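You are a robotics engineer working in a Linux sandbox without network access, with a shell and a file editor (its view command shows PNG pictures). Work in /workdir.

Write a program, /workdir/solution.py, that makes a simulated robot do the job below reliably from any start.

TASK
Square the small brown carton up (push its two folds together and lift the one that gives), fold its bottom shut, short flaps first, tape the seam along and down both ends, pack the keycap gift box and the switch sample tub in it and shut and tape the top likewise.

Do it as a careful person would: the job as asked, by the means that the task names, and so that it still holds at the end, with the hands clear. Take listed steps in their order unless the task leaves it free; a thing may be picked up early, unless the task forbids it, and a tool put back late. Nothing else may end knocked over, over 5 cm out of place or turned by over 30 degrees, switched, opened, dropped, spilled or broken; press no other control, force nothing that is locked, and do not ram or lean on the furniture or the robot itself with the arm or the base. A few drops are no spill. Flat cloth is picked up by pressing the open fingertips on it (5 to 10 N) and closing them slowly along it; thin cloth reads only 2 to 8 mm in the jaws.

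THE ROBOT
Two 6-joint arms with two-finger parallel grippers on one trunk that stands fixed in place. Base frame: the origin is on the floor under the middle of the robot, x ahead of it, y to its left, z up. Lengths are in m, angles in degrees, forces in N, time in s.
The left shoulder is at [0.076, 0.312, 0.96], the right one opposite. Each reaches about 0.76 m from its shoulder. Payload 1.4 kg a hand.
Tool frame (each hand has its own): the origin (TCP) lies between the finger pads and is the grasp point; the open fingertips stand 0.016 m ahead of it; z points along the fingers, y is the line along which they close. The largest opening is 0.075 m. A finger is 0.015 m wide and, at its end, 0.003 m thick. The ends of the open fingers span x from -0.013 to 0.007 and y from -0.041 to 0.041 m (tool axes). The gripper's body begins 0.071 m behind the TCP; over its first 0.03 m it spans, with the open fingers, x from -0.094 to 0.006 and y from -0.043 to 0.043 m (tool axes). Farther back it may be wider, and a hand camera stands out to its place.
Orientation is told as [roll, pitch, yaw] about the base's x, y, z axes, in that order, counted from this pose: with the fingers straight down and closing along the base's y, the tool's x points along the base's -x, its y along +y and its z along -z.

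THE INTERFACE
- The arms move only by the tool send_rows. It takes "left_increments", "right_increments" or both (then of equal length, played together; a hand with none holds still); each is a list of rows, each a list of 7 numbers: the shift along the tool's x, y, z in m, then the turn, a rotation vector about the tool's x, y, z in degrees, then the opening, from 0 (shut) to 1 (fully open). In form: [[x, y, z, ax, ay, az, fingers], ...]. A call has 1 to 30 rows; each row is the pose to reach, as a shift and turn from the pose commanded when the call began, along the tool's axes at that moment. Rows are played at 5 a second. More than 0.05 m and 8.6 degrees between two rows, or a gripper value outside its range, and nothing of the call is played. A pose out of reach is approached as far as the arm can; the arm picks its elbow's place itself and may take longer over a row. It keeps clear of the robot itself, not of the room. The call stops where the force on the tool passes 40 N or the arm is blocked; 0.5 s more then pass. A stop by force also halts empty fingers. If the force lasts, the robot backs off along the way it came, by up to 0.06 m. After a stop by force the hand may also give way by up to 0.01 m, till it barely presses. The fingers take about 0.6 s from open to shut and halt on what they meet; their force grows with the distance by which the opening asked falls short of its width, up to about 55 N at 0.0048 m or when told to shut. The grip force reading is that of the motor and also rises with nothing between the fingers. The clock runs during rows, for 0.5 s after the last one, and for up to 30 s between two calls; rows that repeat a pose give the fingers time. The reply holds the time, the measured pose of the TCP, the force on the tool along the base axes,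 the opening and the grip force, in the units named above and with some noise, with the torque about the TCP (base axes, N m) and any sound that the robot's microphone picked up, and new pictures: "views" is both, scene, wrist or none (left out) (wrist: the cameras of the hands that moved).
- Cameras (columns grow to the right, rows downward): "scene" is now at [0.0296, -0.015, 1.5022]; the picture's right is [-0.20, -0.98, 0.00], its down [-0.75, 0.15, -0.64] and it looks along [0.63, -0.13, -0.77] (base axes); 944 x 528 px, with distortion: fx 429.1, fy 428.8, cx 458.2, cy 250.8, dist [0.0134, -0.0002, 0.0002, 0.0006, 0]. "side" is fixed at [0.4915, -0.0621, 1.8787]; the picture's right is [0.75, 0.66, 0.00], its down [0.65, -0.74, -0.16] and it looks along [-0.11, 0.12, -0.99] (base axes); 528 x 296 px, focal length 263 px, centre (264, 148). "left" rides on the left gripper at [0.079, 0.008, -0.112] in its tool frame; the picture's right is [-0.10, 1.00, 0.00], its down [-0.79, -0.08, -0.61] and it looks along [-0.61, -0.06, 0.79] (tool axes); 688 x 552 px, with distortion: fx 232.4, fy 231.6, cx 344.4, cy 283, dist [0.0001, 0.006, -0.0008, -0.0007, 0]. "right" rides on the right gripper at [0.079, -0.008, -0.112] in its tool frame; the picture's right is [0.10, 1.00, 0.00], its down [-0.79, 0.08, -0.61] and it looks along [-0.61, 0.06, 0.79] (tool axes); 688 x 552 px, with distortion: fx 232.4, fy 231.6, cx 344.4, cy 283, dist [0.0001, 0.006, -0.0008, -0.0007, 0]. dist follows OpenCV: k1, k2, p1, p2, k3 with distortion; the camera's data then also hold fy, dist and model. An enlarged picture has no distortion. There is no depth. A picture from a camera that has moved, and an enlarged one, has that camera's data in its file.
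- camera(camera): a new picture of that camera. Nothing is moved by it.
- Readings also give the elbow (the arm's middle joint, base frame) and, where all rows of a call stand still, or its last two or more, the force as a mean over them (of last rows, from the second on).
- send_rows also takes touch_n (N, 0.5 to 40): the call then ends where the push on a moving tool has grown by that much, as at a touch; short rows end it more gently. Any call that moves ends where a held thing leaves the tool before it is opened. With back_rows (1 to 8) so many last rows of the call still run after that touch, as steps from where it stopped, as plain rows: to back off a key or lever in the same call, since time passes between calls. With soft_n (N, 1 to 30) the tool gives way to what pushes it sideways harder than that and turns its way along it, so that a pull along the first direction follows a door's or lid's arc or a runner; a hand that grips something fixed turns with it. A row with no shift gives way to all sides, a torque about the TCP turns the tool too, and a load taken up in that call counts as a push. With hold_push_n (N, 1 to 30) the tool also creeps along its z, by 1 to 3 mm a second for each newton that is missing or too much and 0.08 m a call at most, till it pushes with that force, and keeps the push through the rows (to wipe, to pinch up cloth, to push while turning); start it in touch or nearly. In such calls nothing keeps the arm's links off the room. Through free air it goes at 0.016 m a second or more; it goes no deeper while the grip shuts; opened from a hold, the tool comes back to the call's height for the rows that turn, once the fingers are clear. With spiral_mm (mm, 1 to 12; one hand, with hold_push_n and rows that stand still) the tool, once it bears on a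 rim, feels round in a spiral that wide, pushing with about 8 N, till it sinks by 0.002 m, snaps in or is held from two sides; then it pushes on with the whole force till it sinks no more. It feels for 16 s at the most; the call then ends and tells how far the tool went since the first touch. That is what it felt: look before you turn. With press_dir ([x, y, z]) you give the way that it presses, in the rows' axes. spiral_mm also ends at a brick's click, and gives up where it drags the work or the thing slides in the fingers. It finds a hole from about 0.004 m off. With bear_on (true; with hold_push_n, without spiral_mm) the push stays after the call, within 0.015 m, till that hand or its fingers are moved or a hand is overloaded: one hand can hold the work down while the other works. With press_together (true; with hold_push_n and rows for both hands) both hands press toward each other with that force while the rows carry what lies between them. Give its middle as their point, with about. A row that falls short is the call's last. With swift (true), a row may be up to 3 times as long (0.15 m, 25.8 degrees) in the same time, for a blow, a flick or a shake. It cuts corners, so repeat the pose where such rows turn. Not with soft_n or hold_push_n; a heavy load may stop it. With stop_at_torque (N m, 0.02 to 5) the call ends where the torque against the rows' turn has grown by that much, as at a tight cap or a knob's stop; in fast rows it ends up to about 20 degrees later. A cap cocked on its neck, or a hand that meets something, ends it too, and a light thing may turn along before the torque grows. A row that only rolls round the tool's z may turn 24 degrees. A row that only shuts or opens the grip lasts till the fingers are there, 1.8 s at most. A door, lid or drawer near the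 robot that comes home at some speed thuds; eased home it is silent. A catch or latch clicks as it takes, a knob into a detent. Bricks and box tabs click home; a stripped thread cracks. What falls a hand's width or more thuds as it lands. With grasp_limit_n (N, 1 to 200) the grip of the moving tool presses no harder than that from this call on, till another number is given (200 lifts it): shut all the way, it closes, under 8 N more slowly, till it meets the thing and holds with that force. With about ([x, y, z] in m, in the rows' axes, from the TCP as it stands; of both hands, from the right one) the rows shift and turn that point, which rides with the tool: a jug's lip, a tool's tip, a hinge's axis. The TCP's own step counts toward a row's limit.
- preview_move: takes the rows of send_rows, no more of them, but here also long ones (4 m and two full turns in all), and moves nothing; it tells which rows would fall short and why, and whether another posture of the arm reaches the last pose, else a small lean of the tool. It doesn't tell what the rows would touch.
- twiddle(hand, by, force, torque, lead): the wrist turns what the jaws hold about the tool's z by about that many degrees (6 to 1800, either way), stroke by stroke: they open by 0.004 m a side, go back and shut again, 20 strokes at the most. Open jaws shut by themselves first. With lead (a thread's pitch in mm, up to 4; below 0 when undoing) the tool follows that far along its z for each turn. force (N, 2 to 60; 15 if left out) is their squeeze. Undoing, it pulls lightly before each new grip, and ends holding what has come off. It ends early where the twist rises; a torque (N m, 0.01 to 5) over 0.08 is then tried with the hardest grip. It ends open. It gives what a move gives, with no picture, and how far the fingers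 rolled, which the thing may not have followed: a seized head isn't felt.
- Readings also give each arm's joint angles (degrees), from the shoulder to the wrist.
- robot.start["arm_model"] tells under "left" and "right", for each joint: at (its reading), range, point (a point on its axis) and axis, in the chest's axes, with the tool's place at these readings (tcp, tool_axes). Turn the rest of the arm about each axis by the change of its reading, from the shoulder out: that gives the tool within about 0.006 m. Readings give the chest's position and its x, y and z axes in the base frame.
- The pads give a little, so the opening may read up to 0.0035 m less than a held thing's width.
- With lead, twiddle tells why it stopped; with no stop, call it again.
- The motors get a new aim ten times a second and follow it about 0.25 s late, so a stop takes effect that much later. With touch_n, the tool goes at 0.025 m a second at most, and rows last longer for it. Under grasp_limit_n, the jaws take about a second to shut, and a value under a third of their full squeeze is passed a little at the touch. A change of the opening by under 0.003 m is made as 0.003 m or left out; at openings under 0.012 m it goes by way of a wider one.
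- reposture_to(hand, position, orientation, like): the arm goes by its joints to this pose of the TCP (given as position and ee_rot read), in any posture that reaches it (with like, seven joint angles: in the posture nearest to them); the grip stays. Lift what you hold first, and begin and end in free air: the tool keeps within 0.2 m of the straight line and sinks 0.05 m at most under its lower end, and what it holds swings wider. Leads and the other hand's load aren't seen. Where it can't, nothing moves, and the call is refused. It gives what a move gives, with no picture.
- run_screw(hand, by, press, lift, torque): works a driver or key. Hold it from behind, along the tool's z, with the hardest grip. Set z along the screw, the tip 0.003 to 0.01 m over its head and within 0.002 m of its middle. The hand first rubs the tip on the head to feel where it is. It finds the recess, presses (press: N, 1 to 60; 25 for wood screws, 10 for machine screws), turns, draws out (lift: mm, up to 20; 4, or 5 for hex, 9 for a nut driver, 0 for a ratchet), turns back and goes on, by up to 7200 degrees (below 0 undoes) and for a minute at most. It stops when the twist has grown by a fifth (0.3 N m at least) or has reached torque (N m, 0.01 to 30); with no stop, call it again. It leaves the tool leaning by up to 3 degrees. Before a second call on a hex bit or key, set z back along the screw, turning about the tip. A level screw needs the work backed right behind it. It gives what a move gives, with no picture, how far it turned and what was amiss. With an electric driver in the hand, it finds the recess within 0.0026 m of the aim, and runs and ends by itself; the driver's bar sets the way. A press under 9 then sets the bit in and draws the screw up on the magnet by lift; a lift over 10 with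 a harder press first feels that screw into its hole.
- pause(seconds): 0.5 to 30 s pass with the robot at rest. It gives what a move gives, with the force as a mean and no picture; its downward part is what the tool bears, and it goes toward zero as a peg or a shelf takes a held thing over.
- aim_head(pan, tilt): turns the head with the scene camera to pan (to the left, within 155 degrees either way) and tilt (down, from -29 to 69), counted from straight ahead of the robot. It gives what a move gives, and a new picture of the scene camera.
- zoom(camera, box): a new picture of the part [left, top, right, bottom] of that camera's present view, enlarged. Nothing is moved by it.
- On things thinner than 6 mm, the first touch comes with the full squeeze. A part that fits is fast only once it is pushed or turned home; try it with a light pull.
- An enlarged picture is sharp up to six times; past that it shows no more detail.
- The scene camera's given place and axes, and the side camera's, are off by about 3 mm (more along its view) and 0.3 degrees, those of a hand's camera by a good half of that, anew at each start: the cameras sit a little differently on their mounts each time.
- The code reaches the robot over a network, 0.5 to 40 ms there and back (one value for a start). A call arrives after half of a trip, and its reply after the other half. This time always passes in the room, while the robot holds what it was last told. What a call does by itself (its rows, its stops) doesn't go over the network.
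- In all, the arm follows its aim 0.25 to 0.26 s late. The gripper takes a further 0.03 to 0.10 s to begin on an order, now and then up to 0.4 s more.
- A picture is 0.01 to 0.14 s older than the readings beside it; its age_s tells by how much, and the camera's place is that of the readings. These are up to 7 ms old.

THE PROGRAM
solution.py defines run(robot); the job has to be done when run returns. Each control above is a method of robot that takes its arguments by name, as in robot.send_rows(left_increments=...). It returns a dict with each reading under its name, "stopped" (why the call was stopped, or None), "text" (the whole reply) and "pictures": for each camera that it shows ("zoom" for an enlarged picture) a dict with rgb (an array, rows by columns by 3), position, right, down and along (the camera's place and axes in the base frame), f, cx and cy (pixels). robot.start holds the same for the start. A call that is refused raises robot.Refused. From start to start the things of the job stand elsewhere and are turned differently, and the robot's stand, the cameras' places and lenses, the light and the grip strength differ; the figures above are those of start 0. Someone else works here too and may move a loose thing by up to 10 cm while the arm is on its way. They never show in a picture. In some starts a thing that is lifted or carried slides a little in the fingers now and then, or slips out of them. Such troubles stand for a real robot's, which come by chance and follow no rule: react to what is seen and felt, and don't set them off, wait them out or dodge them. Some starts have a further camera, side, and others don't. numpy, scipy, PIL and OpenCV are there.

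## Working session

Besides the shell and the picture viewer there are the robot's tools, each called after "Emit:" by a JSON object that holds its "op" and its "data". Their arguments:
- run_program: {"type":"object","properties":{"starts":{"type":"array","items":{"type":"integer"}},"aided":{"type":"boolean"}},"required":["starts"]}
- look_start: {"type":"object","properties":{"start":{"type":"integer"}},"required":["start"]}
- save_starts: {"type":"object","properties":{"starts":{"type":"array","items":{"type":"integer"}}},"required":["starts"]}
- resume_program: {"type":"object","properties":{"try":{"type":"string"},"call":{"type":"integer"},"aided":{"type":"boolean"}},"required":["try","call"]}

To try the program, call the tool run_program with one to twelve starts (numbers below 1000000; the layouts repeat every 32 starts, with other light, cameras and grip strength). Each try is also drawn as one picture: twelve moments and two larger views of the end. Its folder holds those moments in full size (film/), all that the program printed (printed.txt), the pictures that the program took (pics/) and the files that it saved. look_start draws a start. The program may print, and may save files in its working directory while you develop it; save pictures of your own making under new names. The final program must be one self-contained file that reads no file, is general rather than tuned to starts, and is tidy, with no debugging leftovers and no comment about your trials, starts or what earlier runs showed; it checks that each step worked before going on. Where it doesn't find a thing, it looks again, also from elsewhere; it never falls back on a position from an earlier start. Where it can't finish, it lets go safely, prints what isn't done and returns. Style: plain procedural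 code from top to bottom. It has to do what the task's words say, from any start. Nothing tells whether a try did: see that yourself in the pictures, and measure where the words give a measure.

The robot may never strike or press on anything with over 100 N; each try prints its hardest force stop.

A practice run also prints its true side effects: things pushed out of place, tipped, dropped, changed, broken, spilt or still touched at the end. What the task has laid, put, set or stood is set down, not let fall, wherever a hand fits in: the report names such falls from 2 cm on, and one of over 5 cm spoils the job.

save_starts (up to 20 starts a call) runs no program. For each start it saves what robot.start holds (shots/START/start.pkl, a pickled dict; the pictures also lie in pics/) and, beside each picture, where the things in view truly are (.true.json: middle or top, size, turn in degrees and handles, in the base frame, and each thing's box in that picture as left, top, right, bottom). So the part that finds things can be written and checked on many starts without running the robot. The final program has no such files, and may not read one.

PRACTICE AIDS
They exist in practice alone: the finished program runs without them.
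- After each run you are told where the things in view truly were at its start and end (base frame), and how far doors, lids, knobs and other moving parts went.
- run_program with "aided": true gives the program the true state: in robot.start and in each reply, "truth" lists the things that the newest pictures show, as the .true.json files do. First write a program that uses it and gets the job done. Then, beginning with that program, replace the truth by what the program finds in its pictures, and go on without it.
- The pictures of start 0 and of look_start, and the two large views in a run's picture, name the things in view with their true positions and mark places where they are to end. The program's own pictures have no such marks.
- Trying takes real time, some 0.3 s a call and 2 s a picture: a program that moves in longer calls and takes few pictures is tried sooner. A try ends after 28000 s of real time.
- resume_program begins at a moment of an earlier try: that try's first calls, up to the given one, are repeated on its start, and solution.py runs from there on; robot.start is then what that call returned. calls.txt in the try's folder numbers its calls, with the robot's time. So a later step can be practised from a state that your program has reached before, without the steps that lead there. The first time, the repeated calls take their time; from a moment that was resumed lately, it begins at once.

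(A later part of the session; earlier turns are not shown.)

Emit:
{"op": "run_program", "data": {"starts": [142,143,144,145,146,147,148,149,150,151,152,153]}}

```text
start 142: the program ran to its end; ended at 1052 s after 523 calls; force stops 0; side effects: none; picture: runs/113_start142/film.png
truly, at the start (base frame, m): small brown carton middle [0.405, -0.125, 0.742], turned -90.0 degrees; keycap gift box middle [0.445, 0.097, 0.758], turned -132.0 degrees; small brown carton inside top [0.36, -0.125, 0.818], turned -90.0 degrees; switch sample tub middle [0.281, 0.104, 0.761], turned 153.0 degrees; small brown carton left bottom flap middle [0.32, -0.09, 0.748], turned to 0.0 degrees (shut 90.0, open 0.0); small brown carton left wall middle [0.405, -0.09, 0.748], turned to 2.0 degrees (shut 90.0, open 0.0); small brown carton front bottom flap middle [0.316, -0.125, 0.742], turned to 0.0 degrees (shut 90.0, open 0.0); small brown carton back bottom flap middle [0.316, -0.275, 0.751], turned to 0.0 degrees (shut 90.0, open 0.0); small brown carton back wall middle [0.405, -0.275, 0.751], turned to 178.0 degrees (shut 90.0, open 0.0); small brown carton left top flap middle [0.49, -0.09, 0.748], turned to 0.0 degrees (shut 90.0, open 0.0); small brown carton front top flap middle [0.494, -0.125, 0.742], turned to 0.0 degrees (shut 90.0, open 0.0); small brown carton back top flap middle [0.494, -0.275, 0.751], turned to 0.0 degrees (shut 90.0, open 0.0); folded green t-shirt middle [0.386, 0.464, 0.77], turned -89.0 degrees; folded green t-shirt middle [0.383, 0.455, 0.75], turned -91.0 degrees; mould leaflet middle [0.671, 0.31, 0.873], turned 90.0 degrees; macro pad leaflet middle [0.671, -0.25, 0.873], turned 90.0 degrees
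truly, at the end (base frame, m): small brown carton middle [0.479, -0.109, 0.792], turned -52.0 degrees; keycap gift box middle [0.453, -0.128, 0.765], turned 133.0 degrees; small brown carton inside top [0.419, -0.157, 0.748], turned -52.0 degrees; switch sample tub middle [0.404, -0.179, 0.765], turned 101.0 degrees; folded green t-shirt middle [0.386, 0.464, 0.77], turned -89.0 degrees; folded green t-shirt middle [0.383, 0.455, 0.75], turned -91.0 degrees; small brown carton back top flap middle [0.393, -0.186, 0.843], turned to 90.3 degrees (shut 90.0, open 0.0); small brown carton back wall middle [0.363, -0.209, 0.792], turned to 92.6 degrees (shut 90.0, open 0.0); small brown carton right top flap middle [0.465, -0.218, 0.838], turned to 91.9 degrees (shut 90.0, open 0.0); teal tape gun middle [0.438, -0.542, 0.769], turned 9.0 degrees; small brown carton right wall middle [0.49, -0.247, 0.792], turned to 87.4 degrees (shut 90.0, open 0.0); small brown carton front top flap middle [0.449, -0.133, 0.843], turned to 90.4 degrees (shut 90.0, open 0.0); small brown carton left top flap middle [0.377, -0.1, 0.838], turned to 92.4 degrees (shut 90.0, open 0.0); small brown carton back bottom flap middle [0.393, -0.186, 0.742], turned to 90.0 degrees (shut 90.0, open 0.0); small brown carton left wall middle [0.352, -0.071, 0.792], turned to 87.4 degrees (shut 90.0, open 0.0); small brown carton front bottom flap middle [0.449, -0.133, 0.742], turned to 90.0 degrees (shut 90.0, open 0.0)
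truly, parts that move: small brown carton left bottom flap turns from 90 (shut) to 0 (open) degrees: 0 at the start, -0.4 to 154 on the way, 89.7 at the end; small brown carton left wall turns from 90 (shut) to 0 (open) degrees: 2 at the start, 2 to 135 on the way, 87.4 at the end; small brown carton front bottom flap turns from 90 (shut) to 0 (open) degrees: 0 at the start, -2.5 to 90.4 on the way, 90 at the end; small brown carton back bottom flap turns from 90 (shut) to 0 (open) degrees: 0 at the start, -12 to 90.4 on the way, 90 at the end; small brown carton back wall turns from 90 (shut) to 0 (open) degrees: 178 at the start, 45 to 178 on the way, 92.6 at the end; small brown carton left top flap turns from 90 (shut) to 0 (open) degrees: 0 at the start, 0 to 153.2 on the way, 92.4 at the end; small brown carton front top flap turns from 90 (shut) to 0 (open) degrees: 0 at the start, -7.6 to 90.4 on the way, 90.4 at the end; small brown carton back top flap turns from 90 (shut) to 0 (open) degrees: 0 at the start, -3.5 to 90.4 on the way, 90.3 at the end
The carton is packed and taped shut.

start 143: the program ran to its end; ended at 987 s after 462 calls; force stops 0; side effects: none; picture: runs/113_start143/film.png
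truly, at the start (base frame, m): small brown carton middle [0.528, -0.202, 0.742], turned -98.0 degrees; keycap gift box middle [0.555, 0.028, 0.758], turned 103.0 degrees; small brown carton inside top [0.484, -0.196, 0.818], turned -98.0 degrees; switch sample tub middle [0.497, 0.143, 0.761], turned -79.0 degrees; small brown carton back bottom flap middle [0.42, -0.338, 0.751], turned to 0.0 degrees (shut 90.0, open 0.0); small brown carton back wall middle [0.508, -0.35, 0.751], turned to 178.0 degrees (shut 90.0, open 0.0); small brown carton front bottom flap middle [0.44, -0.19, 0.742], turned to 0.0 degrees (shut 90.0, open 0.0); small brown carton left bottom flap middle [0.449, -0.156, 0.748], turned to 0.0 degrees (shut 90.0, open 0.0); small brown carton left wall middle [0.533, -0.167, 0.748], turned to 2.0 degrees (shut 90.0, open 0.0); small brown carton back top flap middle [0.596, -0.363, 0.751], turned to 0.0 degrees (shut 90.0, open 0.0); folded green t-shirt middle [0.536, 0.414, 0.77], turned -89.0 degrees; folded green t-shirt middle [0.533, 0.405, 0.75], turned -91.0 degrees; small brown carton front top flap middle [0.616, -0.214, 0.742], turned to 0.0 degrees (shut 90.0, open 0.0); small brown carton left top flap middle [0.617, -0.179, 0.748], turned to 0.0 degrees (shut 90.0, open 0.0); teal tape gun middle [0.6, -0.604, 0.769], turned 4.0 degrees
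truly, at the end (base frame, m): small brown carton middle [0.538, 0.045, 0.792], turned -70.0 degrees; keycap gift box middle [0.51, 0.029, 0.765], turned 107.0 degrees; small brown carton inside top [0.465, 0.019, 0.748], turned -70.0 degrees; switch sample tub middle [0.445, 0.003, 0.765], turned 167.0 degrees; teal tape gun middle [0.474, -0.544, 0.769], turned 28.0 degrees; folded green t-shirt middle [0.536, 0.414, 0.77], turned -89.0 degrees; folded green t-shirt middle [0.533, 0.405, 0.75], turned -91.0 degrees; small brown carton left wall middle [0.429, 0.121, 0.792], turned to 87.5 degrees (shut 90.0, open 0.0); small brown carton left top flap middle [0.443, 0.086, 0.833], turned to 99.1 degrees (shut 90.0, open 0.0); small brown carton back top flap middle [0.395, -0.013, 0.881], turned to -0.3 degrees (shut 90.0, open 0.0)
truly, parts that move: small brown carton back bottom flap turns from 90 (shut) to 0 (open) degrees: 0 at the start, -9.1 to 90.4 on the way, 90 at the end; small brown carton back wall turns from 90 (shut) to 0 (open) degrees: 178 at the start, 45 to 178 on the way, 92.5 at the end; small brown carton front bottom flap turns from 90 (shut) to 0 (open) degrees: 0 at the start, -1.7 to 90.4 on the way, 90 at the end; small brown carton left bottom flap turns from 90 (shut) to 0 (open) degrees: 0 at the start, -0.6 to 154.3 on the way, 89.7 at the end; small brown carton left wall turns from 90 (shut) to 0 (open) degrees: 2 at the start, 2 to 135 on the way, 87.5 at the end; small brown carton back top flap turns from 90 (shut) to 0 (open) degrees: 0 at the start, -7 to 7.6 on the way, -0.3 at the end; small brown carton front top flap turns from 90 (shut) to 0 (open) degrees: 0 at the start, -7.8 to 7.2 on the way, -1.3 at the end; small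 brown carton left top flap turns from 90 (shut) to 0 (open) degrees: 0 at the start, 0 to 162.7 on the way, 99.1 at the end
While folding the top's short flaps: a short flap stands up again.
While folding the top's short flaps: a short flap stands up again.
While folding the top's short flaps: a short flap stands up again.
While folding the top's short flaps: a short flap stands up again.
Not done: folding the top's short flaps, turning the carton for taping, shutting and taping the top, putting the tape gun back.

start 144: the program ran to its end; ended at 1083 s after 534 calls; force stops 0; side effects: none; picture: runs/113_start144/film.png
truly, at the start (base frame, m): small brown carton middle [0.381, -0.238, 0.742], turned -84.0 degrees; keycap gift box middle [0.4, -0.067, 0.758], turned 170.0 degrees; small brown carton inside top [0.337, -0.242, 0.818], turned -84.0 degrees; switch sample tub middle [0.543, -0.009, 0.761], turned -24.0 degrees; folded green t-shirt middle [0.386, 0.415, 0.77], turned -89.0 degrees; folded green t-shirt middle [0.383, 0.405, 0.75], turned -91.0 degrees; small brown carton front bottom flap middle [0.293, -0.246, 0.742], turned to 0.0 degrees (shut 90.0, open 0.0); small brown carton left bottom flap middle [0.293, -0.211, 0.748], turned to 0.0 degrees (shut 90.0, open 0.0); small brown carton back bottom flap middle [0.307, -0.395, 0.751], turned to 0.0 degrees (shut 90.0, open 0.0); small brown carton left wall middle [0.378, -0.203, 0.748], turned to 2.0 degrees (shut 90.0, open 0.0); small brown carton back wall middle [0.396, -0.387, 0.751], turned to 178.0 degrees (shut 90.0, open 0.0); small brown carton front top flap middle [0.47, -0.229, 0.742], turned to 0.0 degrees (shut 90.0, open 0.0); small brown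 carton left top flap middle [0.462, -0.194, 0.748], turned to 0.0 degrees (shut 90.0, open 0.0); small brown carton back top flap middle [0.484, -0.378, 0.751], turned to 0.0 degrees (shut 90.0, open 0.0); mould leaflet middle [0.671, 0.26, 0.873], turned 90.0 degrees; teal tape gun middle [0.463, -0.605, 0.769], turned -3.0 degrees
truly, at the end (base frame, m): small brown carton middle [0.482, -0.103, 0.792], turned -52.0 degrees; keycap gift box middle [0.456, -0.125, 0.765], turned 133.0 degrees; small brown carton inside top [0.422, -0.151, 0.748], turned -52.0 degrees; switch sample tub middle [0.404, -0.17, 0.765], turned -76.0 degrees; folded green t-shirt middle [0.386, 0.415, 0.77], turned -89.0 degrees; folded green t-shirt middle [0.383, 0.405, 0.75], turned -91.0 degrees; small brown carton back top flap middle [0.396, -0.18, 0.843], turned to 90.3 degrees (shut 90.0, open 0.0); small brown carton back wall middle [0.366, -0.203, 0.792], turned to 92.5 degrees (shut 90.0, open 0.0); small brown carton right top flap middle [0.469, -0.212, 0.838], turned to 92.4 degrees (shut 90.0, open 0.0); small brown carton right wall middle [0.494, -0.241, 0.792], turned to 87.5 degrees (shut 90.0, open 0.0); teal tape gun middle [0.459, -0.599, 0.769], turned -2.0 degrees; small brown carton front top flap middle [0.452, -0.127, 0.843], turned to 90.3 degrees (shut 90.0, open 0.0); small brown carton left top flap middle [0.38, -0.095, 0.838], turned to 91.2 degrees (shut 90.0, open 0.0); small brown carton back bottom flap middle [0.396, -0.18, 0.742], turned to 90.0 degrees (shut 90.0, open 0.0); small brown carton left wall middle [0.355, -0.066, 0.792], turned to 87.5 degrees (shut 90.0, open 0.0); small brown carton front bottom flap middle [0.452, -0.127, 0.742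], turned to 90.0 degrees (shut 90.0, open 0.0)
truly, parts that move: small brown carton front bottom flap turns from 90 (shut) to 0 (open) degrees: 0 at the start, -1.9 to 90.4 on the way, 90 at the end; small brown carton left bottom flap turns from 90 (shut) to 0 (open) degrees: 0 at the start, -0.4 to 151.6 on the way, 89.7 at the end; small brown carton back bottom flap turns from 90 (shut) to 0 (open) degrees: 0 at the start, -13.4 to 90.4 on the way, 90 at the end; small brown carton left wall turns from 90 (shut) to 0 (open) degrees: 2 at the start, 2 to 135 on the way, 87.5 at the end; small brown carton back wall turns from 90 (shut) to 0 (open) degrees: 178 at the start, 45 to 178 on the way, 92.5 at the end; small brown carton front top flap turns from 90 (shut) to 0 (open) degrees: 0 at the start, -7.5 to 90.3 on the way, 90.3 at the end; small brown carton left top flap turns from 90 (shut) to 0 (open) degrees: 0 at the start, 0 to 151.6 on the way, 91.2 at the end; small brown carton back top flap turns from 90 (shut) to 0 (open) degrees: 0 at the start, -2.5 to 90.4 on the way, 90.3 at the end
The carton is packed and taped shut.

start 145: the program ran to its end; ended at 1038 s after 515 calls; force stops 0; side effects: none; picture: runs/113_start145/film.png
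truly, at the start (base frame, m): small brown carton middle [0.455, -0.125, 0.742], turned -90.0 degrees; keycap gift box middle [0.54, 0.149, 0.758], turned -149.0 degrees; small brown carton inside top [0.41, -0.125, 0.818], turned -90.0 degrees; switch sample tub middle [0.587, 0.027, 0.761], turned 156.0 degrees; folded green t-shirt middle [0.436, 0.464, 0.77], turned -89.0 degrees; small brown carton back bottom flap middle [0.366, -0.275, 0.751], turned to 0.0 degrees (shut 90.0, open 0.0); folded green t-shirt middle [0.433, 0.455, 0.75], turned -91.0 degrees; small brown carton front bottom flap middle [0.366, -0.125, 0.742], turned to 0.0 degrees (shut 90.0, open 0.0); small brown carton left bottom flap middle [0.37, -0.09, 0.748], turned to 0.0 degrees (shut 90.0, open 0.0); small brown carton back wall middle [0.455, -0.275, 0.751], turned to 178.0 degrees (shut 90.0, open 0.0); small brown carton left wall middle [0.455, -0.09, 0.748], turned to 2.0 degrees (shut 90.0, open 0.0); small brown carton back top flap middle [0.544, -0.275, 0.751], turned to 0.0 degrees (shut 90.0, open 0.0); small brown carton front top flap middle [0.544, -0.125, 0.742], turned to 0.0 degrees (shut 90.0, open 0.0); small brown carton left top flap middle [0.54, -0.09, 0.748], turned to 0.0 degrees (shut 90.0, open 0.0); green t-shirt middle [0.504, 0.8, 0.742], its own corners (two of the hem, then the upper outer ends) [[0.322, 0.665, 0.742], [0.322, 0.934, 0.745], [0.592, 1.009, 0.743], [0.592, 0.591, 0.743]], the middle of its top edge [0.665, 0.8, 0.742], 100% lying open; macro pad leaflet middle [0.721, -0.25, 0.873], turned 90.0 degrees
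truly, at the end (base frame, m): small brown carton middle [0.497, -0.085, 0.792], turned -45.0 degrees; keycap gift box middle [0.475, -0.109, 0.765], turned 138.0 degrees; small brown carton inside top [0.442, -0.139, 0.748], turned -45.0 degrees; switch sample tub middle [0.43, -0.162, 0.765], turned 111.0 degrees; folded green t-shirt middle [0.436, 0.464, 0.77], turned -89.0 degrees; folded green t-shirt middle [0.433, 0.455, 0.75], turned -91.0 degrees; small brown carton back top flap middle [0.419, -0.171, 0.843], turned to 90.3 degrees (shut 90.0, open 0.0); small brown carton back wall middle [0.392, -0.198, 0.792], turned to 92.6 degrees (shut 90.0, open 0.0); teal tape gun middle [0.484, -0.537, 0.769], turned 10.0 degrees; small brown carton right top flap middle [0.495, -0.195, 0.839], turned to 90.6 degrees (shut 90.0, open 0.0); small brown carton right wall middle [0.523, -0.221, 0.792], turned to 87.4 degrees (shut 90.0, open 0.0); small brown carton left top flap middle [0.394, -0.088, 0.837], turned to 92.7 degrees (shut 90.0, open 0.0); small brown carton back bottom flap middle [0.419, -0.171, 0.742], turned to 90.0 degrees (shut 90.0, open 0.0); small brown carton front top flap middle [0.47, -0.112, 0.843], turned to 90.4 degrees (shut 90.0, open 0.0); small brown carton left wall middle [0.366, -0.062, 0.792], turned to 87.4 degrees (shut 90.0, open 0.0); small brown carton left bottom flap middle [0.394, -0.088, 0.745], turned to 89.7 degrees (shut 90.0, open 0.0)
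truly, parts that move: small brown carton back bottom flap turns from 90 (shut) to 0 (open) degrees: 0 at the start, -11.6 to 90.4 on the way, 90 at the end; small brown carton front bottom flap turns from 90 (shut) to 0 (open) degrees: 0 at the start, -2.6 to 90.4 on the way, 90 at the end; small brown carton left bottom flap turns from 90 (shut) to 0 (open) degrees: 0 at the start, 0 to 154.3 on the way, 89.7 at the end; small brown carton back wall turns from 90 (shut) to 0 (open) degrees: 178 at the start, 45 to 178 on the way, 92.6 at the end; small brown carton left wall turns from 90 (shut) to 0 (open) degrees: 2 at the start, 2 to 135 on the way, 87.4 at the end; small brown carton back top flap turns from 90 (shut) to 0 (open) degrees: 0 at the start, -3.2 to 90.3 on the way, 90.3 at the end; small brown carton front top flap turns from 90 (shut) to 0 (open) degrees: 0 at the start, -8.7 to 90.4 on the way, 90.4 at the end; small brown carton left top flap turns from 90 (shut) to 0 (open) degrees: 0 at the start, 0 to 153.6 on the way, 92.7 at the end
The carton is packed and taped shut.

start 146: the program ran to its end; ended at 1059 s after 533 calls; force stops 0; side effects: none; picture: runs/113_start146/film.png
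truly, at the start (base frame, m): small brown carton middle [0.476, -0.118, 0.742], turned -89.0 degrees; keycap gift box middle [0.51, 0.196, 0.758], turned -162.0 degrees; small brown carton inside top [0.431, -0.119, 0.818], turned -89.0 degrees; switch sample tub middle [0.338, 0.175, 0.761], turned 173.0 degrees; folded green t-shirt middle [0.436, 0.514, 0.77], turned -89.0 degrees; small brown carton front bottom flap middle [0.387, -0.119, 0.742], turned to 0.0 degrees (shut 90.0, open 0.0); small brown carton left bottom flap middle [0.39, -0.084, 0.748], turned to 0.0 degrees (shut 90.0, open 0.0); folded green t-shirt middle [0.433, 0.505, 0.75], turned -91.0 degrees; small brown carton back bottom flap middle [0.389, -0.269, 0.751], turned to 0.0 degrees (shut 90.0, open 0.0); small brown carton left wall middle [0.475, -0.083, 0.748], turned to 2.0 degrees (shut 90.0, open 0.0); small brown carton back wall middle [0.478, -0.268, 0.751], turned to 178.0 degrees (shut 90.0, open 0.0); small brown carton front top flap middle [0.565, -0.117, 0.742], turned to 0.0 degrees (shut 90.0, open 0.0); small brown carton left top flap middle [0.56, -0.082, 0.748], turned to 0.0 degrees (shut 90.0, open 0.0); small brown carton back top flap middle [0.567, -0.267, 0.751], turned to 0.0 degrees (shut 90.0, open 0.0); macro pad leaflet middle [0.721, -0.2, 0.873], turned 90.0 degrees; green t-shirt middle [0.504, 0.85, 0.742], its own corners (two of the hem, then the upper outer ends) [[0.322, 0.715, 0.742], [0.322, 0.984, 0.745], [0.592, 1.059, 0.743], [0.592, 0.641, 0.743]], the middle of its top edge [0.665, 0.85, 0.742], 100% lying open
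truly, at the end (base frame, m): small brown carton middle [0.5, -0.078, 0.792], turned -45.0 degrees; keycap gift box middle [0.479, -0.102, 0.765], turned 139.0 degrees; small brown carton inside top [0.446, -0.132, 0.748], turned -45.0 degrees; switch sample tub middle [0.433, -0.153, 0.765], turned 125.0 degrees; folded green t-shirt middle [0.436, 0.514, 0.77], turned -89.0 degrees; folded green t-shirt middle [0.433, 0.505, 0.75], turned -91.0 degrees; small brown carton back top flap middle [0.423, -0.164, 0.843], turned to 90.3 degrees (shut 90.0, open 0.0); small brown carton back wall middle [0.396, -0.19, 0.792], turned to 92.6 degrees (shut 90.0, open 0.0); small brown carton right top flap middle [0.499, -0.188, 0.838], turned to 91.5 degrees (shut 90.0, open 0.0); small brown carton right wall middle [0.526, -0.214, 0.792], turned to 87.4 degrees (shut 90.0, open 0.0); teal tape gun middle [0.547, -0.507, 0.769], turned 2.0 degrees; small brown carton left top flap middle [0.397, -0.081, 0.837], turned to 93.2 degrees (shut 90.0, open 0.0); small brown carton back bottom flap middle [0.423, -0.164, 0.742], turned to 90.0 degrees (shut 90.0, open 0.0); small brown carton front top flap middle [0.473, -0.105, 0.843], turned to 90.4 degrees (shut 90.0, open 0.0); small brown carton left wall middle [0.369, -0.055, 0.792], turned to 87.4 degrees (shut 90.0, open 0.0); small brown carton left bottom flap middle [0.397, -0.081, 0.745], turned to 89.7 degrees (shut 90.0, open 0.0)
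truly, parts that move: small brown carton front bottom flap turns from 90 (shut) to 0 (open) degrees: 0 at the start, -1.7 to 90.4 on the way, 90 at the end; small brown carton left bottom flap turns from 90 (shut) to 0 (open) degrees: 0 at the start, -1 to 153.5 on the way, 89.7 at the end; small brown carton back bottom flap turns from 90 (shut) to 0 (open) degrees: 0 at the start, -11 to 90.4 on the way, 90 at the end; small brown carton left wall turns from 90 (shut) to 0 (open) degrees: 2 at the start, 2 to 135 on the way, 87.4 at the end; small brown carton back wall turns from 90 (shut) to 0 (open) degrees: 178 at the start, 45 to 178 on the way, 92.6 at the end; small brown carton front top flap turns from 90 (shut) to 0 (open) degrees: 0 at the start, -8.7 to 90.4 on the way, 90.4 at the end; small brown carton left top flap turns from 90 (shut) to 0 (open) degrees: 0 at the start, 0 to 154.6 on the way, 93.2 at the end; small brown carton back top flap turns from 90 (shut) to 0 (open) degrees: 0 at the start, -2 to 90.4 on the way, 90.3 at the end
While making room: a move was stopped (stopped in row 8 (left hand): the held thing left the tool; the commanded pose is now the measured one).
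The carton is packed and taped shut.

start 147: the program ran to its end; ended at 1031 s after 514 calls; force stops 0; side effects: none; picture: runs/113_start147/film.png
truly, at the start (base frame, m): small brown carton middle [0.435, -0.097, 0.742], turned -88.0 degrees; keycap gift box middle [0.432, 0.155, 0.758], turned 126.0 degrees; small brown carton inside top [0.39, -0.099, 0.818], turned -88.0 degrees; switch sample tub middle [0.293, 0.189, 0.761], turned 29.0 degrees; teal tape gun middle [0.443, -0.511, 0.769], turned 15.0 degrees; small brown carton left bottom flap middle [0.349, -0.066, 0.748], turned to 0.0 degrees (shut 90.0, open 0.0); small brown carton right bottom flap middle [0.358, -0.286, 0.744], turned to -0.0 degrees (shut 90.0, open 0.0); small brown carton left wall middle [0.433, -0.062, 0.748], turned to 2.0 degrees (shut 90.0, open 0.0); small brown carton front bottom flap middle [0.346, -0.101, 0.742], turned to 0.0 degrees (shut 90.0, open 0.0); small brown carton right wall middle [0.443, -0.282, 0.744], turned to 2.0 degrees (shut 90.0, open 0.0); small brown carton back bottom flap middle [0.352, -0.251, 0.751], turned to 0.0 degrees (shut 90.0, open 0.0); small brown carton back wall middle [0.441, -0.247, 0.751], turned to 178.0 degrees (shut 90.0, open 0.0); small brown carton left top flap middle [0.518, -0.058, 0.748], turned to 0.0 degrees (shut 90.0, open 0.0); small brown carton front top flap middle [0.524, -0.093, 0.742], turned to 0.0 degrees (shut 90.0, open 0.0); small brown carton back top flap middle [0.53, -0.243, 0.751], turned to 0.0 degrees (shut 90.0, open 0.0)
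truly, at the end (base frame, m): small brown carton middle [0.482, -0.105, 0.792], turned -52.0 degrees; keycap gift box middle [0.457, -0.125, 0.765], turned 131.0 degrees; small brown carton inside top [0.422, -0.152, 0.748], turned -52.0 degrees; switch sample tub middle [0.41, -0.177, 0.765], turned -23.0 degrees; folded green t-shirt middle [0.386, 0.514, 0.77], turned -89.0 degrees; folded green t-shirt middle [0.383, 0.505, 0.75], turned -91.0 degrees; small brown carton back top flap middle [0.395, -0.181, 0.843], turned to 90.3 degrees (shut 90.0, open 0.0); teal tape gun middle [0.44, -0.511, 0.769], turned 15.0 degrees; small brown carton back wall middle [0.365, -0.205, 0.792], turned to 92.6 degrees (shut 90.0, open 0.0); small brown carton right top flap middle [0.468, -0.214, 0.837], turned to 92.8 degrees (shut 90.0, open 0.0); small brown carton right wall middle [0.492, -0.243, 0.792], turned to 87.4 degrees (shut 90.0, open 0.0); small brown carton front top flap middle [0.452, -0.129, 0.843], turned to 90.4 degrees (shut 90.0, open 0.0); small brown carton back bottom flap middle [0.395, -0.181, 0.742], turned to 90.0 degrees (shut 90.0, open 0.0); small brown carton left top flap middle [0.379, -0.096, 0.837], turned to 93.0 degrees (shut 90.0, open 0.0); small brown carton left wall middle [0.355, -0.067, 0.792], turned to 87.4 degrees (shut 90.0, open 0.0); small brown carton front bottom flap middle [0.452, -0.129, 0.742], turned to 90.0 degrees (shut 90.0, open 0.0)
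truly, parts that move: small brown carton left bottom flap turns from 90 (shut) to 0 (open) degrees: 0 at the start, -0.6 to 154.9 on the way, 89.7 at the end; small brown carton right bottom flap turns from 90 (shut) to 0 (open) degrees: -0 at the start, -0.5 to 151.9 on the way, 89.9 at the end; small brown carton left wall turns from 90 (shut) to 0 (open) degrees: 2 at the start, 2 to 135 on the way, 87.4 at the end; small brown carton front bottom flap turns from 90 (shut) to 0 (open) degrees: 0 at the start, -5 to 90.4 on the way, 90 at the end; small brown carton right wall turns from 90 (shut) to 0 (open) degrees: 2 at the start, 2 to 91.2 on the way, 87.4 at the end; small brown carton back bottom flap turns from 90 (shut) to 0 (open) degrees: 0 at the start, -11.9 to 90.4 on the way, 90 at the end; small brown carton back wall turns from 90 (shut) to 0 (open) degrees: 178 at the start, 45 to 178 on the way, 92.6 at the end; small brown carton left top flap turns from 90 (shut) to 0 (open) degrees: 0 at the start, 0 to 153.9 on the way, 93 at the end
The carton is packed and taped shut.

start 148: the program ran to its end; ended at 1094 s after 556 calls; force stops 0; side effects: none; picture: runs/113_start148/film.png
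truly, at the start (base frame, m): small brown carton middle [0.505, -0.125, 0.742], turned -90.0 degrees; keycap gift box middle [0.416, 0.146, 0.758], turned 9.0 degrees; small brown carton inside top [0.46, -0.125, 0.818], turned -90.0 degrees; switch sample tub middle [0.59, 0.04, 0.761], turned 36.0 degrees; folded green t-shirt middle [0.486, 0.464, 0.77], turned -89.0 degrees; folded green t-shirt middle [0.483, 0.455, 0.75], turned -91.0 degrees; small brown carton front bottom flap middle [0.416, -0.125, 0.742], turned to 0.0 degrees (shut 90.0, open 0.0); small brown carton left bottom flap middle [0.42, -0.09, 0.748], turned to 0.0 degrees (shut 90.0, open 0.0); small brown carton back bottom flap middle [0.416, -0.275, 0.751], turned to 0.0 degrees (shut 90.0, open 0.0); small brown carton left wall middle [0.505, -0.09, 0.748], turned to 2.0 degrees (shut 90.0, open 0.0); small brown carton back wall middle [0.505, -0.275, 0.751], turned to 178.0 degrees (shut 90.0, open 0.0); small brown carton left top flap middle [0.59, -0.09, 0.748], turned to 0.0 degrees (shut 90.0, open 0.0); small brown carton front top flap middle [0.594, -0.125, 0.742], turned to 0.0 degrees (shut 90.0, open 0.0); small brown carton back top flap middle [0.594, -0.275, 0.751], turned to 0.0 degrees (shut 90.0, open 0.0); green t-shirt middle [0.554, 0.8, 0.742], its own corners (two of the hem, then the upper outer ends) [[0.372, 0.665, 0.742], [0.372, 0.934, 0.745], [0.642, 1.009, 0.743], [0.642, 0.591, 0.743]], the middle of its top edge [0.715, 0.8, 0.742], 100% lying open
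truly, at the end (base frame, m): small brown carton middle [0.494, -0.048, 0.792], turned -37.0 degrees; keycap gift box middle [0.475, -0.075, 0.765], turned -33.0 degrees; small brown carton inside top [0.447, -0.109, 0.748], turned -37.0 degrees; switch sample tub middle [0.438, -0.134, 0.765], turned -1.0 degrees; folded green t-shirt middle [0.486, 0.464, 0.77], turned -89.0 degrees; folded green t-shirt middle [0.483, 0.455, 0.75], turned -91.0 degrees; small brown carton back wall middle [0.406, -0.175, 0.792], turned to 92.5 degrees (shut 90.0, open 0.0); small brown carton back top flap middle [0.429, -0.144, 0.843], turned to 90.3 degrees (shut 90.0, open 0.0); teal tape gun middle [0.535, -0.539, 0.769], turned 9.0 degrees; small brown carton right top flap middle [0.508, -0.157, 0.838], turned to 92.0 degrees (shut 90.0, open 0.0); small brown carton left top flap middle [0.392, -0.066, 0.838], turned to 92.1 degrees (shut 90.0, open 0.0); small brown carton right wall middle [0.539, -0.179, 0.792], turned to 87.5 degrees (shut 90.0, open 0.0); small brown carton back bottom flap middle [0.429, -0.144, 0.742], turned to 90.0 degrees (shut 90.0, open 0.0); small brown carton front top flap middle [0.471, -0.079, 0.843], turned to 90.4 degrees (shut 90.0, open 0.0); small brown carton left wall middle [0.361, -0.044, 0.792], turned to 87.5 degrees (shut 90.0, open 0.0)
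truly, parts that move: small brown carton front bottom flap turns from 90 (shut) to 0 (open) degrees: 0 at the start, -2.6 to 90.4 on the way, 90 at the end; small brown carton left bottom flap turns from 90 (shut) to 0 (open) degrees: 0 at the start, -0.4 to 153 on the way, 89.7 at the end; small brown carton back bottom flap turns from 90 (shut) to 0 (open) degrees: 0 at the start, -11.9 to 90.4 on the way, 90 at the end; small brown carton left wall turns from 90 (shut) to 0 (open) degrees: 2 at the start, 2 to 135 on the way, 87.5 at the end; small brown carton back wall turns from 90 (shut) to 0 (open) degrees: 178 at the start, 45 to 178 on the way, 92.5 at the end; small brown carton left top flap turns from 90 (shut) to 0 (open) degrees: 0 at the start, 0 to 152.7 on the way, 92.1 at the end; small brown carton front top flap turns from 90 (shut) to 0 (open) degrees: 0 at the start, -8.5 to 90.4 on the way, 90.4 at the end; small brown carton back top flap turns from 90 (shut) to 0 (open) degrees: 0 at the start, -4 to 90.4 on the way, 90.3 at the end
While making room: a move was stopped (stopped in row 4 (left hand): the held thing left the tool; the commanded pose is now the measured one).
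The carton is packed and taped shut.

start 149: the program ran to its end; ended at 1054 s after 524 calls; force stops 0; side effects: none; picture: runs/113_start149/film.png
truly, at the start (base frame, m): small brown carton middle [0.51, -0.128, 0.742], turned -102.0 degrees; keycap gift box middle [0.541, 0.07, 0.758], turned -154.0 degrees; small brown carton inside top [0.466, -0.119, 0.818], turned -102.0 degrees; switch sample tub middle [0.407, 0.069, 0.761], turned -164.0 degrees; small brown carton back bottom flap middle [0.391, -0.255, 0.751], turned to 0.0 degrees (shut 90.0, open 0.0); small brown carton front bottom flap middle [0.423, -0.109, 0.742], turned to 0.0 degrees (shut 90.0, open 0.0); small brown carton left bottom flap middle [0.435, -0.076, 0.748], turned to 0.0 degrees (shut 90.0, open 0.0); small brown carton back wall middle [0.477, -0.275, 0.751], turned to 178.0 degrees (shut 90.0, open 0.0); small brown carton left wall middle [0.517, -0.094, 0.748], turned to 2.0 degrees (shut 90.0, open 0.0); folded green t-shirt middle [0.486, 0.414, 0.77], turned -89.0 degrees; small brown carton back top flap middle [0.564, -0.294, 0.751], turned to 0.0 degrees (shut 90.0, open 0.0); small brown carton front top flap middle [0.597, -0.147, 0.742], turned to 0.0 degrees (shut 90.0, open 0.0); small brown carton left top flap middle [0.6, -0.112, 0.748], turned to 0.0 degrees (shut 90.0, open 0.0); folded green t-shirt middle [0.483, 0.405, 0.75], turned -91.0 degrees
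truly, at the end (base frame, m): small brown carton middle [0.491, -0.054, 0.792], turned -39.0 degrees; keycap gift box middle [0.472, -0.08, 0.765], turned 142.0 degrees; small brown carton inside top [0.443, -0.113, 0.748], turned -39.0 degrees; switch sample tub middle [0.43, -0.134, 0.765], turned 157.0 degrees; folded green t-shirt middle [0.486, 0.414, 0.77], turned -89.0 degrees; folded green t-shirt middle [0.483, 0.405, 0.75], turned -91.0 degrees; small brown carton back wall middle [0.4, -0.178, 0.792], turned to 92.6 degrees (shut 90.0, open 0.0); small brown carton back top flap middle [0.424, -0.148, 0.843], turned to 90.3 degrees (shut 90.0, open 0.0); small brown carton right top flap middle [0.502, -0.163, 0.838], turned to 92.3 degrees (shut 90.0, open 0.0); small brown carton right wall middle [0.533, -0.185, 0.792], turned to 87.4 degrees (shut 90.0, open 0.0); small brown carton left top flap middle [0.389, -0.068, 0.837], turned to 93.8 degrees (shut 90.0, open 0.0); small brown carton back bottom flap middle [0.424, -0.148, 0.742], turned to 90.0 degrees (shut 90.0, open 0.0); small brown carton front top flap middle [0.467, -0.083, 0.843], turned to 90.4 degrees (shut 90.0, open 0.0); teal tape gun middle [0.569, -0.602, 0.769], turned 3.0 degrees; small brown carton left wall middle [0.358, -0.046, 0.792], turned to 87.4 degrees (shut 90.0, open 0.0)
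truly, parts that move: small brown carton back bottom flap turns from 90 (shut) to 0 (open) degrees: 0 at the start, -11.5 to 90.3 on the way, 90 at the end; small brown carton front bottom flap turns from 90 (shut) to 0 (open) degrees: 0 at the start, -1.9 to 90.4 on the way, 90 at the end; small brown carton left bottom flap turns from 90 (shut) to 0 (open) degrees: 0 at the start, -0.8 to 155.1 on the way, 89.7 at the end; small brown carton back wall turns from 90 (shut) to 0 (open) degrees: 178 at the start, 45 to 178 on the way, 92.6 at the end; small brown carton left wall turns from 90 (shut) to 0 (open) degrees: 2 at the start, 2 to 135 on the way, 87.4 at the end; small brown carton back top flap turns from 90 (shut) to 0 (open) degrees: 0 at the start, -3.7 to 90.4 on the way, 90.3 at the end; small brown carton front top flap turns from 90 (shut) to 0 (open) degrees: 0 at the start, -11 to 90.4 on the way, 90.4 at the end; small brown carton left top flap turns from 90 (shut) to 0 (open) degrees: 0 at the start, 0 to 155.3 on the way, 93.8 at the end
The carton is packed and taped shut.

start 150: the program ran to its end; ended at 1036 s after 525 calls; force stops 0; side effects: none; picture: runs/113_start150/film.png
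truly, at the start (base frame, m): small brown carton middle [0.497, -0.07, 0.742], turned -72.0 degrees; keycap gift box middle [0.467, 0.147, 0.758], turned 178.0 degrees; small brown carton inside top [0.455, -0.084, 0.818], turned -72.0 degrees; switch sample tub middle [0.68, 0.023, 0.761], turned 140.0 degrees; small brown carton left bottom flap middle [0.406, -0.063, 0.748], turned to 0.0 degrees (shut 90.0, open 0.0); small brown carton front bottom flap middle [0.413, -0.098, 0.742], turned to 0.0 degrees (shut 90.0, open 0.0); small brown carton back bottom flap middle [0.46, -0.24, 0.751], turned to 0.0 degrees (shut 90.0, open 0.0); small brown carton left wall middle [0.486, -0.036, 0.748], turned to 2.0 degrees (shut 90.0, open 0.0); small brown carton back wall middle [0.545, -0.212, 0.751], turned to 178.0 degrees (shut 90.0, open 0.0); folded green t-shirt middle [0.486, 0.465, 0.77], turned -89.0 degrees; folded green t-shirt middle [0.483, 0.455, 0.75], turned -91.0 degrees; small brown carton left top flap middle [0.567, -0.009, 0.748], turned to 0.0 degrees (shut 90.0, open 0.0); small brown carton front top flap middle [0.582, -0.042, 0.742], turned to 0.0 degrees (shut 90.0, open 0.0); small brown carton back top flap middle [0.629, -0.184, 0.751], turned to 0.0 degrees (shut 90.0, open 0.0)
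truly, at the end (base frame, m): small brown carton middle [0.491, -0.048, 0.792], turned -38.0 degrees; keycap gift box middle [0.471, -0.076, 0.765], turned 144.0 degrees; small brown carton inside top [0.443, -0.108, 0.748], turned -38.0 degrees; switch sample tub middle [0.433, -0.133, 0.765], turned 146.0 degrees; folded green t-shirt middle [0.486, 0.465, 0.77], turned -89.0 degrees; folded green t-shirt middle [0.483, 0.455, 0.75], turned -91.0 degrees; small brown carton back wall middle [0.4, -0.173, 0.792], turned to 92.5 degrees (shut 90.0, open 0.0); small brown carton back top flap middle [0.424, -0.143, 0.843], turned to 90.3 degrees (shut 90.0, open 0.0); small brown carton right top flap middle [0.502, -0.157, 0.838], turned to 91.1 degrees (shut 90.0, open 0.0); teal tape gun middle [0.554, -0.546, 0.769], turned 1.0 degrees; small brown carton right wall middle [0.533, -0.18, 0.792], turned to 87.5 degrees (shut 90.0, open 0.0); small brown carton left top flap middle [0.389, -0.064, 0.838], turned to 92.3 degrees (shut 90.0, open 0.0); small brown carton back bottom flap middle [0.424, -0.143, 0.742], turned to 90.0 degrees (shut 90.0, open 0.0); small brown carton front top flap middle [0.467, -0.078, 0.843], turned to 90.4 degrees (shut 90.0, open 0.0); small brown carton left wall middle [0.358, -0.041, 0.792], turned to 87.5 degrees (shut 90.0, open 0.0)
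truly, parts that move: small brown carton left bottom flap turns from 90 (shut) to 0 (open) degrees: 0 at the start, -0.3 to 153.6 on the way, 89.7 at the end; small brown carton front bottom flap turns from 90 (shut) to 0 (open) degrees: 0 at the start, 0 to 90.4 on the way, 90 at the end; small brown carton back bottom flap turns from 90 (shut) to 0 (open) degrees: 0 at the start, -11.5 to 90.4 on the way, 90 at the end; small brown carton left wall turns from 90 (shut) to 0 (open) degrees: 2 at the start, 2 to 135 on the way, 87.5 at the end; small brown carton back wall turns from 90 (shut) to 0 (open) degrees: 178 at the start, 45 to 178 on the way, 92.5 at the end; small brown carton left top flap turns from 90 (shut) to 0 (open) degrees: 0 at the start, -0.8 to 153.4 on the way, 92.3 at the end; small brown carton front top flap turns from 90 (shut) to 0 (open) degrees: 0 at the start, -8.2 to 90.4 on the way, 90.4 at the end; small brown carton back top flap turns from 90 (shut) to 0 (open) degrees: 0 at the start, -3.9 to 90.4 on the way, 90.3 at the end
The carton is packed and taped shut.

start 151: the program ran to its end; ended at 1051 s after 544 calls; force stops 0; side effects: none; picture: runs/113_start151/film.png
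truly, at the start (base frame, m): small brown carton middle [0.455, 0.025, 0.742], turned -90.0 degrees; keycap gift box middle [0.38, 0.306, 0.758], turned 168.0 degrees; small brown carton inside top [0.41, 0.025, 0.818], turned -90.0 degrees; switch sample tub middle [0.421, 0.221, 0.761], turned -16.0 degrees; teal tape gun middle [0.494, -0.391, 0.769], turned 10.0 degrees; small brown carton left bottom flap middle [0.37, 0.06, 0.748], turned to 0.0 degrees (shut 90.0, open 0.0); small brown carton left wall middle [0.455, 0.06, 0.748], turned to 2.0 degrees (shut 90.0, open 0.0); small brown carton front bottom flap middle [0.366, 0.025, 0.742], turned to 0.0 degrees (shut 90.0, open 0.0); small brown carton right bottom flap middle [0.37, -0.16, 0.744], turned to -0.0 degrees (shut 90.0, open 0.0); small brown carton left top flap middle [0.54, 0.06, 0.748], turned to 0.0 degrees (shut 90.0, open 0.0); folded green t-shirt middle [0.436, 0.614, 0.77], turned -89.0 degrees; folded green t-shirt middle [0.433, 0.605, 0.75], turned -91.0 degrees; small brown carton right wall middle [0.455, -0.16, 0.744], turned to 2.0 degrees (shut 90.0, open 0.0); small brown carton back bottom flap middle [0.366, -0.125, 0.751], turned to 0.0 degrees (shut 90.0, open 0.0); small brown carton front top flap middle [0.544, 0.025, 0.742], turned to 0.0 degrees (shut 90.0, open 0.0); small brown carton back wall middle [0.455, -0.125, 0.751], turned to 178.0 degrees (shut 90.0, open 0.0)
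truly, at the end (base frame, m): small brown carton middle [0.494, -0.078, 0.792], turned -44.0 degrees; keycap gift box middle [0.471, -0.103, 0.765], turned 137.0 degrees; small brown carton inside top [0.44, -0.133, 0.748], turned -44.0 degrees; switch sample tub middle [0.425, -0.152, 0.765], turned -57.0 degrees; small brown carton back top flap middle [0.418, -0.165, 0.843], turned to 90.3 degrees (shut 90.0, open 0.0); teal tape gun middle [0.491, -0.393, 0.769], turned 9.0 degrees; small brown carton back wall middle [0.391, -0.192, 0.792], turned to 92.5 degrees (shut 90.0, open 0.0); folded green t-shirt middle [0.436, 0.614, 0.77], turned -89.0 degrees; small brown carton right top flap middle [0.494, -0.188, 0.838], turned to 91.6 degrees (shut 90.0, open 0.0); folded green t-shirt middle [0.433, 0.605, 0.75], turned -91.0 degrees; small brown carton right wall middle [0.522, -0.214, 0.792], turned to 87.5 degrees (shut 90.0, open 0.0); small brown carton left top flap middle [0.391, -0.083, 0.838], turned to 91.7 degrees (shut 90.0, open 0.0); small brown carton back bottom flap middle [0.418, -0.165, 0.742], turned to 90.0 degrees (shut 90.0, open 0.0); small brown carton front top flap middle [0.467, -0.106, 0.843], turned to 90.3 degrees (shut 90.0, open 0.0); small brown carton left wall middle [0.362, -0.057, 0.792], turned to 87.5 degrees (shut 90.0, open 0.0); small brown carton left bottom flap middle [0.391, -0.083, 0.745], turned to 89.7 degrees (shut 90.0, open 0.0)
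truly, parts that move: small brown carton left bottom flap turns from 90 (shut) to 0 (open) degrees: 0 at the start, -0.8 to 153.5 on the way, 89.7 at the end; small brown carton left wall turns from 90 (shut) to 0 (open) degrees: 2 at the start, 2 to 135 on the way, 87.5 at the end; small brown carton front bottom flap turns from 90 (shut) to 0 (open) degrees: 0 at the start, -6.1 to 90.4 on the way, 90 at the end; small brown carton right bottom flap turns from 90 (shut) to 0 (open) degrees: -0 at the start, -0 to 149.9 on the way, 89.8 at the end; small brown carton left top flap turns from 90 (shut) to 0 (open) degrees: 0 at the start, -0.1 to 152.1 on the way, 91.7 at the end; small brown carton right wall turns from 90 (shut) to 0 (open) degrees: 2 at the start, 2 to 91.2 on the way, 87.5 at the end; small brown carton back bottom flap turns from 90 (shut) to 0 (open) degrees: 0 at the start, -13.5 to 90.3 on the way, 90 at the end; small brown carton front top flap turns from 90 (shut) to 0 (open) degrees: 0 at the start, -9.2 to 90.4 on the way, 90.3 at the end
The carton is packed and taped shut.

start 152: the program ran to its end; ended at 1051 s after 526 calls; force stops 0; side effects: none; picture: runs/113_start152/film.png
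truly, at the start (base frame, m): small brown carton middle [0.495, -0.178, 0.742], turned -72.0 degrees; keycap gift box middle [0.602, 0.1, 0.758], turned 96.0 degrees; small brown carton inside top [0.453, -0.192, 0.818], turned -72.0 degrees; switch sample tub middle [0.494, 0.098, 0.761], turned 42.0 degrees; small brown carton left bottom flap middle [0.403, -0.171, 0.748], turned to 0.0 degrees (shut 90.0, open 0.0); small brown carton front bottom flap middle [0.411, -0.206, 0.742], turned to 0.0 degrees (shut 90.0, open 0.0); small brown carton left wall middle [0.484, -0.145, 0.748], turned to 2.0 degrees (shut 90.0, open 0.0); small brown carton back bottom flap middle [0.457, -0.348, 0.751], turned to 0.0 degrees (shut 90.0, open 0.0); small brown carton back wall middle [0.542, -0.321, 0.751], turned to 178.0 degrees (shut 90.0, open 0.0); small brown carton left top flap middle [0.565, -0.119, 0.748], turned to 0.0 degrees (shut 90.0, open 0.0); small brown carton front top flap middle [0.579, -0.151, 0.742], turned to 0.0 degrees (shut 90.0, open 0.0); folded green t-shirt middle [0.536, 0.414, 0.77], turned -89.0 degrees; folded green t-shirt middle [0.533, 0.405, 0.75], turned -91.0 degrees; small brown carton back top flap middle [0.626, -0.293, 0.751], turned to 0.0 degrees (shut 90.0, open 0.0)
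truly, at the end (base frame, m): small brown carton middle [0.533, -0.048, 0.792], turned -38.0 degrees; keycap gift box middle [0.512, -0.074, 0.765], turned 144.0 degrees; small brown carton inside top [0.486, -0.109, 0.748], turned -38.0 degrees; switch sample tub middle [0.47, -0.126, 0.765], turned -35.0 degrees; folded green t-shirt middle [0.536, 0.414, 0.77], turned -89.0 degrees; folded green t-shirt middle [0.533, 0.405, 0.75], turned -91.0 degrees; small brown carton back wall middle [0.444, -0.173, 0.792], turned to 92.5 degrees (shut 90.0, open 0.0); small brown carton back top flap middle [0.467, -0.143, 0.843], turned to 90.3 degrees (shut 90.0, open 0.0); small brown carton right top flap middle [0.546, -0.157, 0.839], turned to 90.5 degrees (shut 90.0, open 0.0); small brown carton left top flap middle [0.431, -0.064, 0.838], turned to 92.4 degrees (shut 90.0, open 0.0); small brown carton back bottom flap middle [0.467, -0.143, 0.742], turned to 90.0 degrees (shut 90.0, open 0.0); small brown carton right wall middle [0.577, -0.18, 0.792], turned to 87.5 degrees (shut 90.0, open 0.0); small brown carton front top flap middle [0.51, -0.078, 0.843], turned to 90.4 degrees (shut 90.0, open 0.0)
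truly, parts that move: small brown carton left bottom flap turns from 90 (shut) to 0 (open) degrees: 0 at the start, -0.4 to 151.2 on the way, 89.7 at the end; small brown carton front bottom flap turns from 90 (shut) to 0 (open) degrees: 0 at the start, -2.3 to 90.3 on the way, 90 at the end; small brown carton left wall turns from 90 (shut) to 0 (open) degrees: 2 at the start, 2 to 135 on the way, 87.5 at the end; small brown carton back bottom flap turns from 90 (shut) to 0 (open) degrees: 0 at the start, -9.2 to 90.4 on the way, 90 at the end; small brown carton back wall turns from 90 (shut) to 0 (open) degrees: 178 at the start, 45 to 178 on the way, 92.5 at the end; small brown carton left top flap turns from 90 (shut) to 0 (open) degrees: 0 at the start, 0 to 153.1 on the way, 92.4 at the end; small brown carton front top flap turns from 90 (shut) to 0 (open) degrees: 0 at the start, -8 to 90.4 on the way, 90.4 at the end; small brown carton back top flap turns from 90 (shut) to 0 (open) degrees: 0 at the start, -3.6 to 90.3 on the way, 90.3 at the end
The carton is packed and taped shut.

start 153: the program ran to its end; ended at 1075 s after 540 calls; force stops 0; side effects: none; picture: runs/113_start153/film.png
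truly, at the start (base frame, m): small brown carton middle [0.406, -0.117, 0.742], turned -84.0 degrees; keycap gift box middle [0.427, 0.109, 0.758], turned -72.0 degrees; small brown carton inside top [0.362, -0.122, 0.818], turned -84.0 degrees; switch sample tub middle [0.334, 0.075, 0.761], turned -85.0 degrees; small brown carton back bottom flap middle [0.334, -0.276, 0.751], turned to 0.0 degrees (shut 90.0, open 0.0); small brown carton back wall middle [0.422, -0.266, 0.751], turned to 178.0 degrees (shut 90.0, open 0.0); small brown carton front bottom flap middle [0.318, -0.127, 0.742], turned to 0.0 degrees (shut 90.0, open 0.0); small brown carton left bottom flap middle [0.318, -0.092, 0.748], turned to 0.0 degrees (shut 90.0, open 0.0); folded green t-shirt middle [0.386, 0.464, 0.77], turned -89.0 degrees; small brown carton left wall middle [0.402, -0.082, 0.748], turned to 2.0 degrees (shut 90.0, open 0.0); folded green t-shirt middle [0.383, 0.455, 0.75], turned -91.0 degrees; small brown carton back top flap middle [0.511, -0.257, 0.751], turned to 0.0 degrees (shut 90.0, open 0.0); small brown carton front top flap middle [0.495, -0.108, 0.742], turned to 0.0 degrees (shut 90.0, open 0.0); small brown carton left top flap middle [0.487, -0.073, 0.748], turned to 0.0 degrees (shut 90.0, open 0.0); macro pad leaflet middle [0.671, -0.25, 0.873], turned 90.0 degrees; teal tape gun middle [0.457, -0.563, 0.769], turned 8.0 degrees
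truly, at the end (base frame, m): small brown carton middle [0.478, -0.106, 0.792], turned -51.0 degrees; keycap gift box middle [0.452, -0.128, 0.765], turned -49.0 degrees; small brown carton inside top [0.418, -0.154, 0.748], turned -51.0 degrees; switch sample tub middle [0.401, -0.173, 0.765], turned -134.0 degrees; folded green t-shirt middle [0.386, 0.464, 0.77], turned -89.0 degrees; folded green t-shirt middle [0.383, 0.455, 0.75], turned -91.0 degrees; small brown carton back top flap middle [0.392, -0.183, 0.843], turned to 90.3 degrees (shut 90.0, open 0.0); small brown carton back wall middle [0.363, -0.207, 0.792], turned to 92.6 degrees (shut 90.0, open 0.0); small brown carton right top flap middle [0.465, -0.215, 0.838], turned to 91.2 degrees (shut 90.0, open 0.0); teal tape gun middle [0.45, -0.56, 0.769], turned 7.0 degrees; small brown carton right wall middle [0.491, -0.243, 0.792], turned to 87.4 degrees (shut 90.0, open 0.0); small brown carton front top flap middle [0.448, -0.13, 0.843], turned to 90.3 degrees (shut 90.0, open 0.0); small brown carton left top flap middle [0.375, -0.098, 0.838], turned to 91.5 degrees (shut 90.0, open 0.0); small brown carton back bottom flap middle [0.392, -0.183, 0.742], turned to 90.0 degrees (shut 90.0, open 0.0); small brown carton left wall middle [0.35, -0.069, 0.792], turned to 87.4 degrees (shut 90.0, open 0.0); small brown carton front bottom flap middle [0.448, -0.13, 0.742], turned to 90.0 degrees (shut 90.0, open 0.0)
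truly, parts that move: small brown carton back bottom flap turns from 90 (shut) to 0 (open) degrees: 0 at the start, -13.6 to 90.4 on the way, 90 at the end; small brown carton back wall turns from 90 (shut) to 0 (open) degrees: 178 at the start, 45 to 178 on the way, 92.6 at the end; small brown carton front bottom flap turns from 90 (shut) to 0 (open) degrees: 0 at the start, -2.3 to 90.4 on the way, 90 at the end; small brown carton left bottom flap turns from 90 (shut) to 0 (open) degrees: 0 at the start, -0.8 to 155.4 on the way, 89.7 at the end; small brown carton left wall turns from 90 (shut) to 0 (open) degrees: 2 at the start, 2 to 135 on the way, 87.4 at the end; small brown carton back top flap turns from 90 (shut) to 0 (open) degrees: 0 at the start, -3.3 to 90.4 on the way, 90.3 at the end; small brown carton front top flap turns from 90 (shut) to 0 (open) degrees: 0 at the start, -8.2 to 90.4 on the way, 90.3 at the end; small brown carton left top flap turns from 90 (shut) to 0 (open) degrees: 0 at the start, 0 to 151.8 on the way, 91.5 at the end
The carton is packed and taped shut.
```

```bash
cd /workdir; cp solution.py tmp/final_113.py; ls runs/113_start143 runs/113_start143/film; ls runs/113_start143/pics | tail -40; cat runs/113_start143/printed.txt | tail
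```

```text
runs/113_start143:
calls.txt
film
film.png
pics
printed.txt
solution.py

runs/113_start143/film:
00_0s.png
01_48s.png
02_76s.png
03_113s.png
04_166s.png
05_220s.png
06_327s.png
07_417s.png
08_578s.png
09_795s.png
10_881s.png
11_987s.png
435_zoom.json
435_zoom.png
438_left.json
438_left.png
440_left.json
440_left.png
445_zoom.json
445_zoom.png
451_zoom.json
451_zoom.png
452_zoom.json
452_zoom.png
455_zoom.json
455_zoom.png
470_zoom.json
470_zoom.png
472_zoom.json
472_zoom.png
473_zoom.json
473_zoom.png
476_zoom.json
476_zoom.png
484_zoom.json
484_zoom.png
486_zoom.json
486_zoom.png
487_zoom.json
487_zoom.png
490_zoom.json
490_zoom.png
498_zoom.json
498_zoom.png
500_zoom.json
500_zoom.png
501_zoom.json
501_zoom.png
504_zoom.json
504_zoom.png
511_zoom.json
511_zoom.png
While folding the top's short flaps: a short flap stands up again.
While folding the top's short flaps: a short flap stands up again.
While folding the top's short flaps: a short flap stands up again.
While folding the top's short flaps: a short flap stands up again.
Not done: folding the top's short flaps, turning the carton for taping, shutting and taping the top, putting the tape gun back.
```

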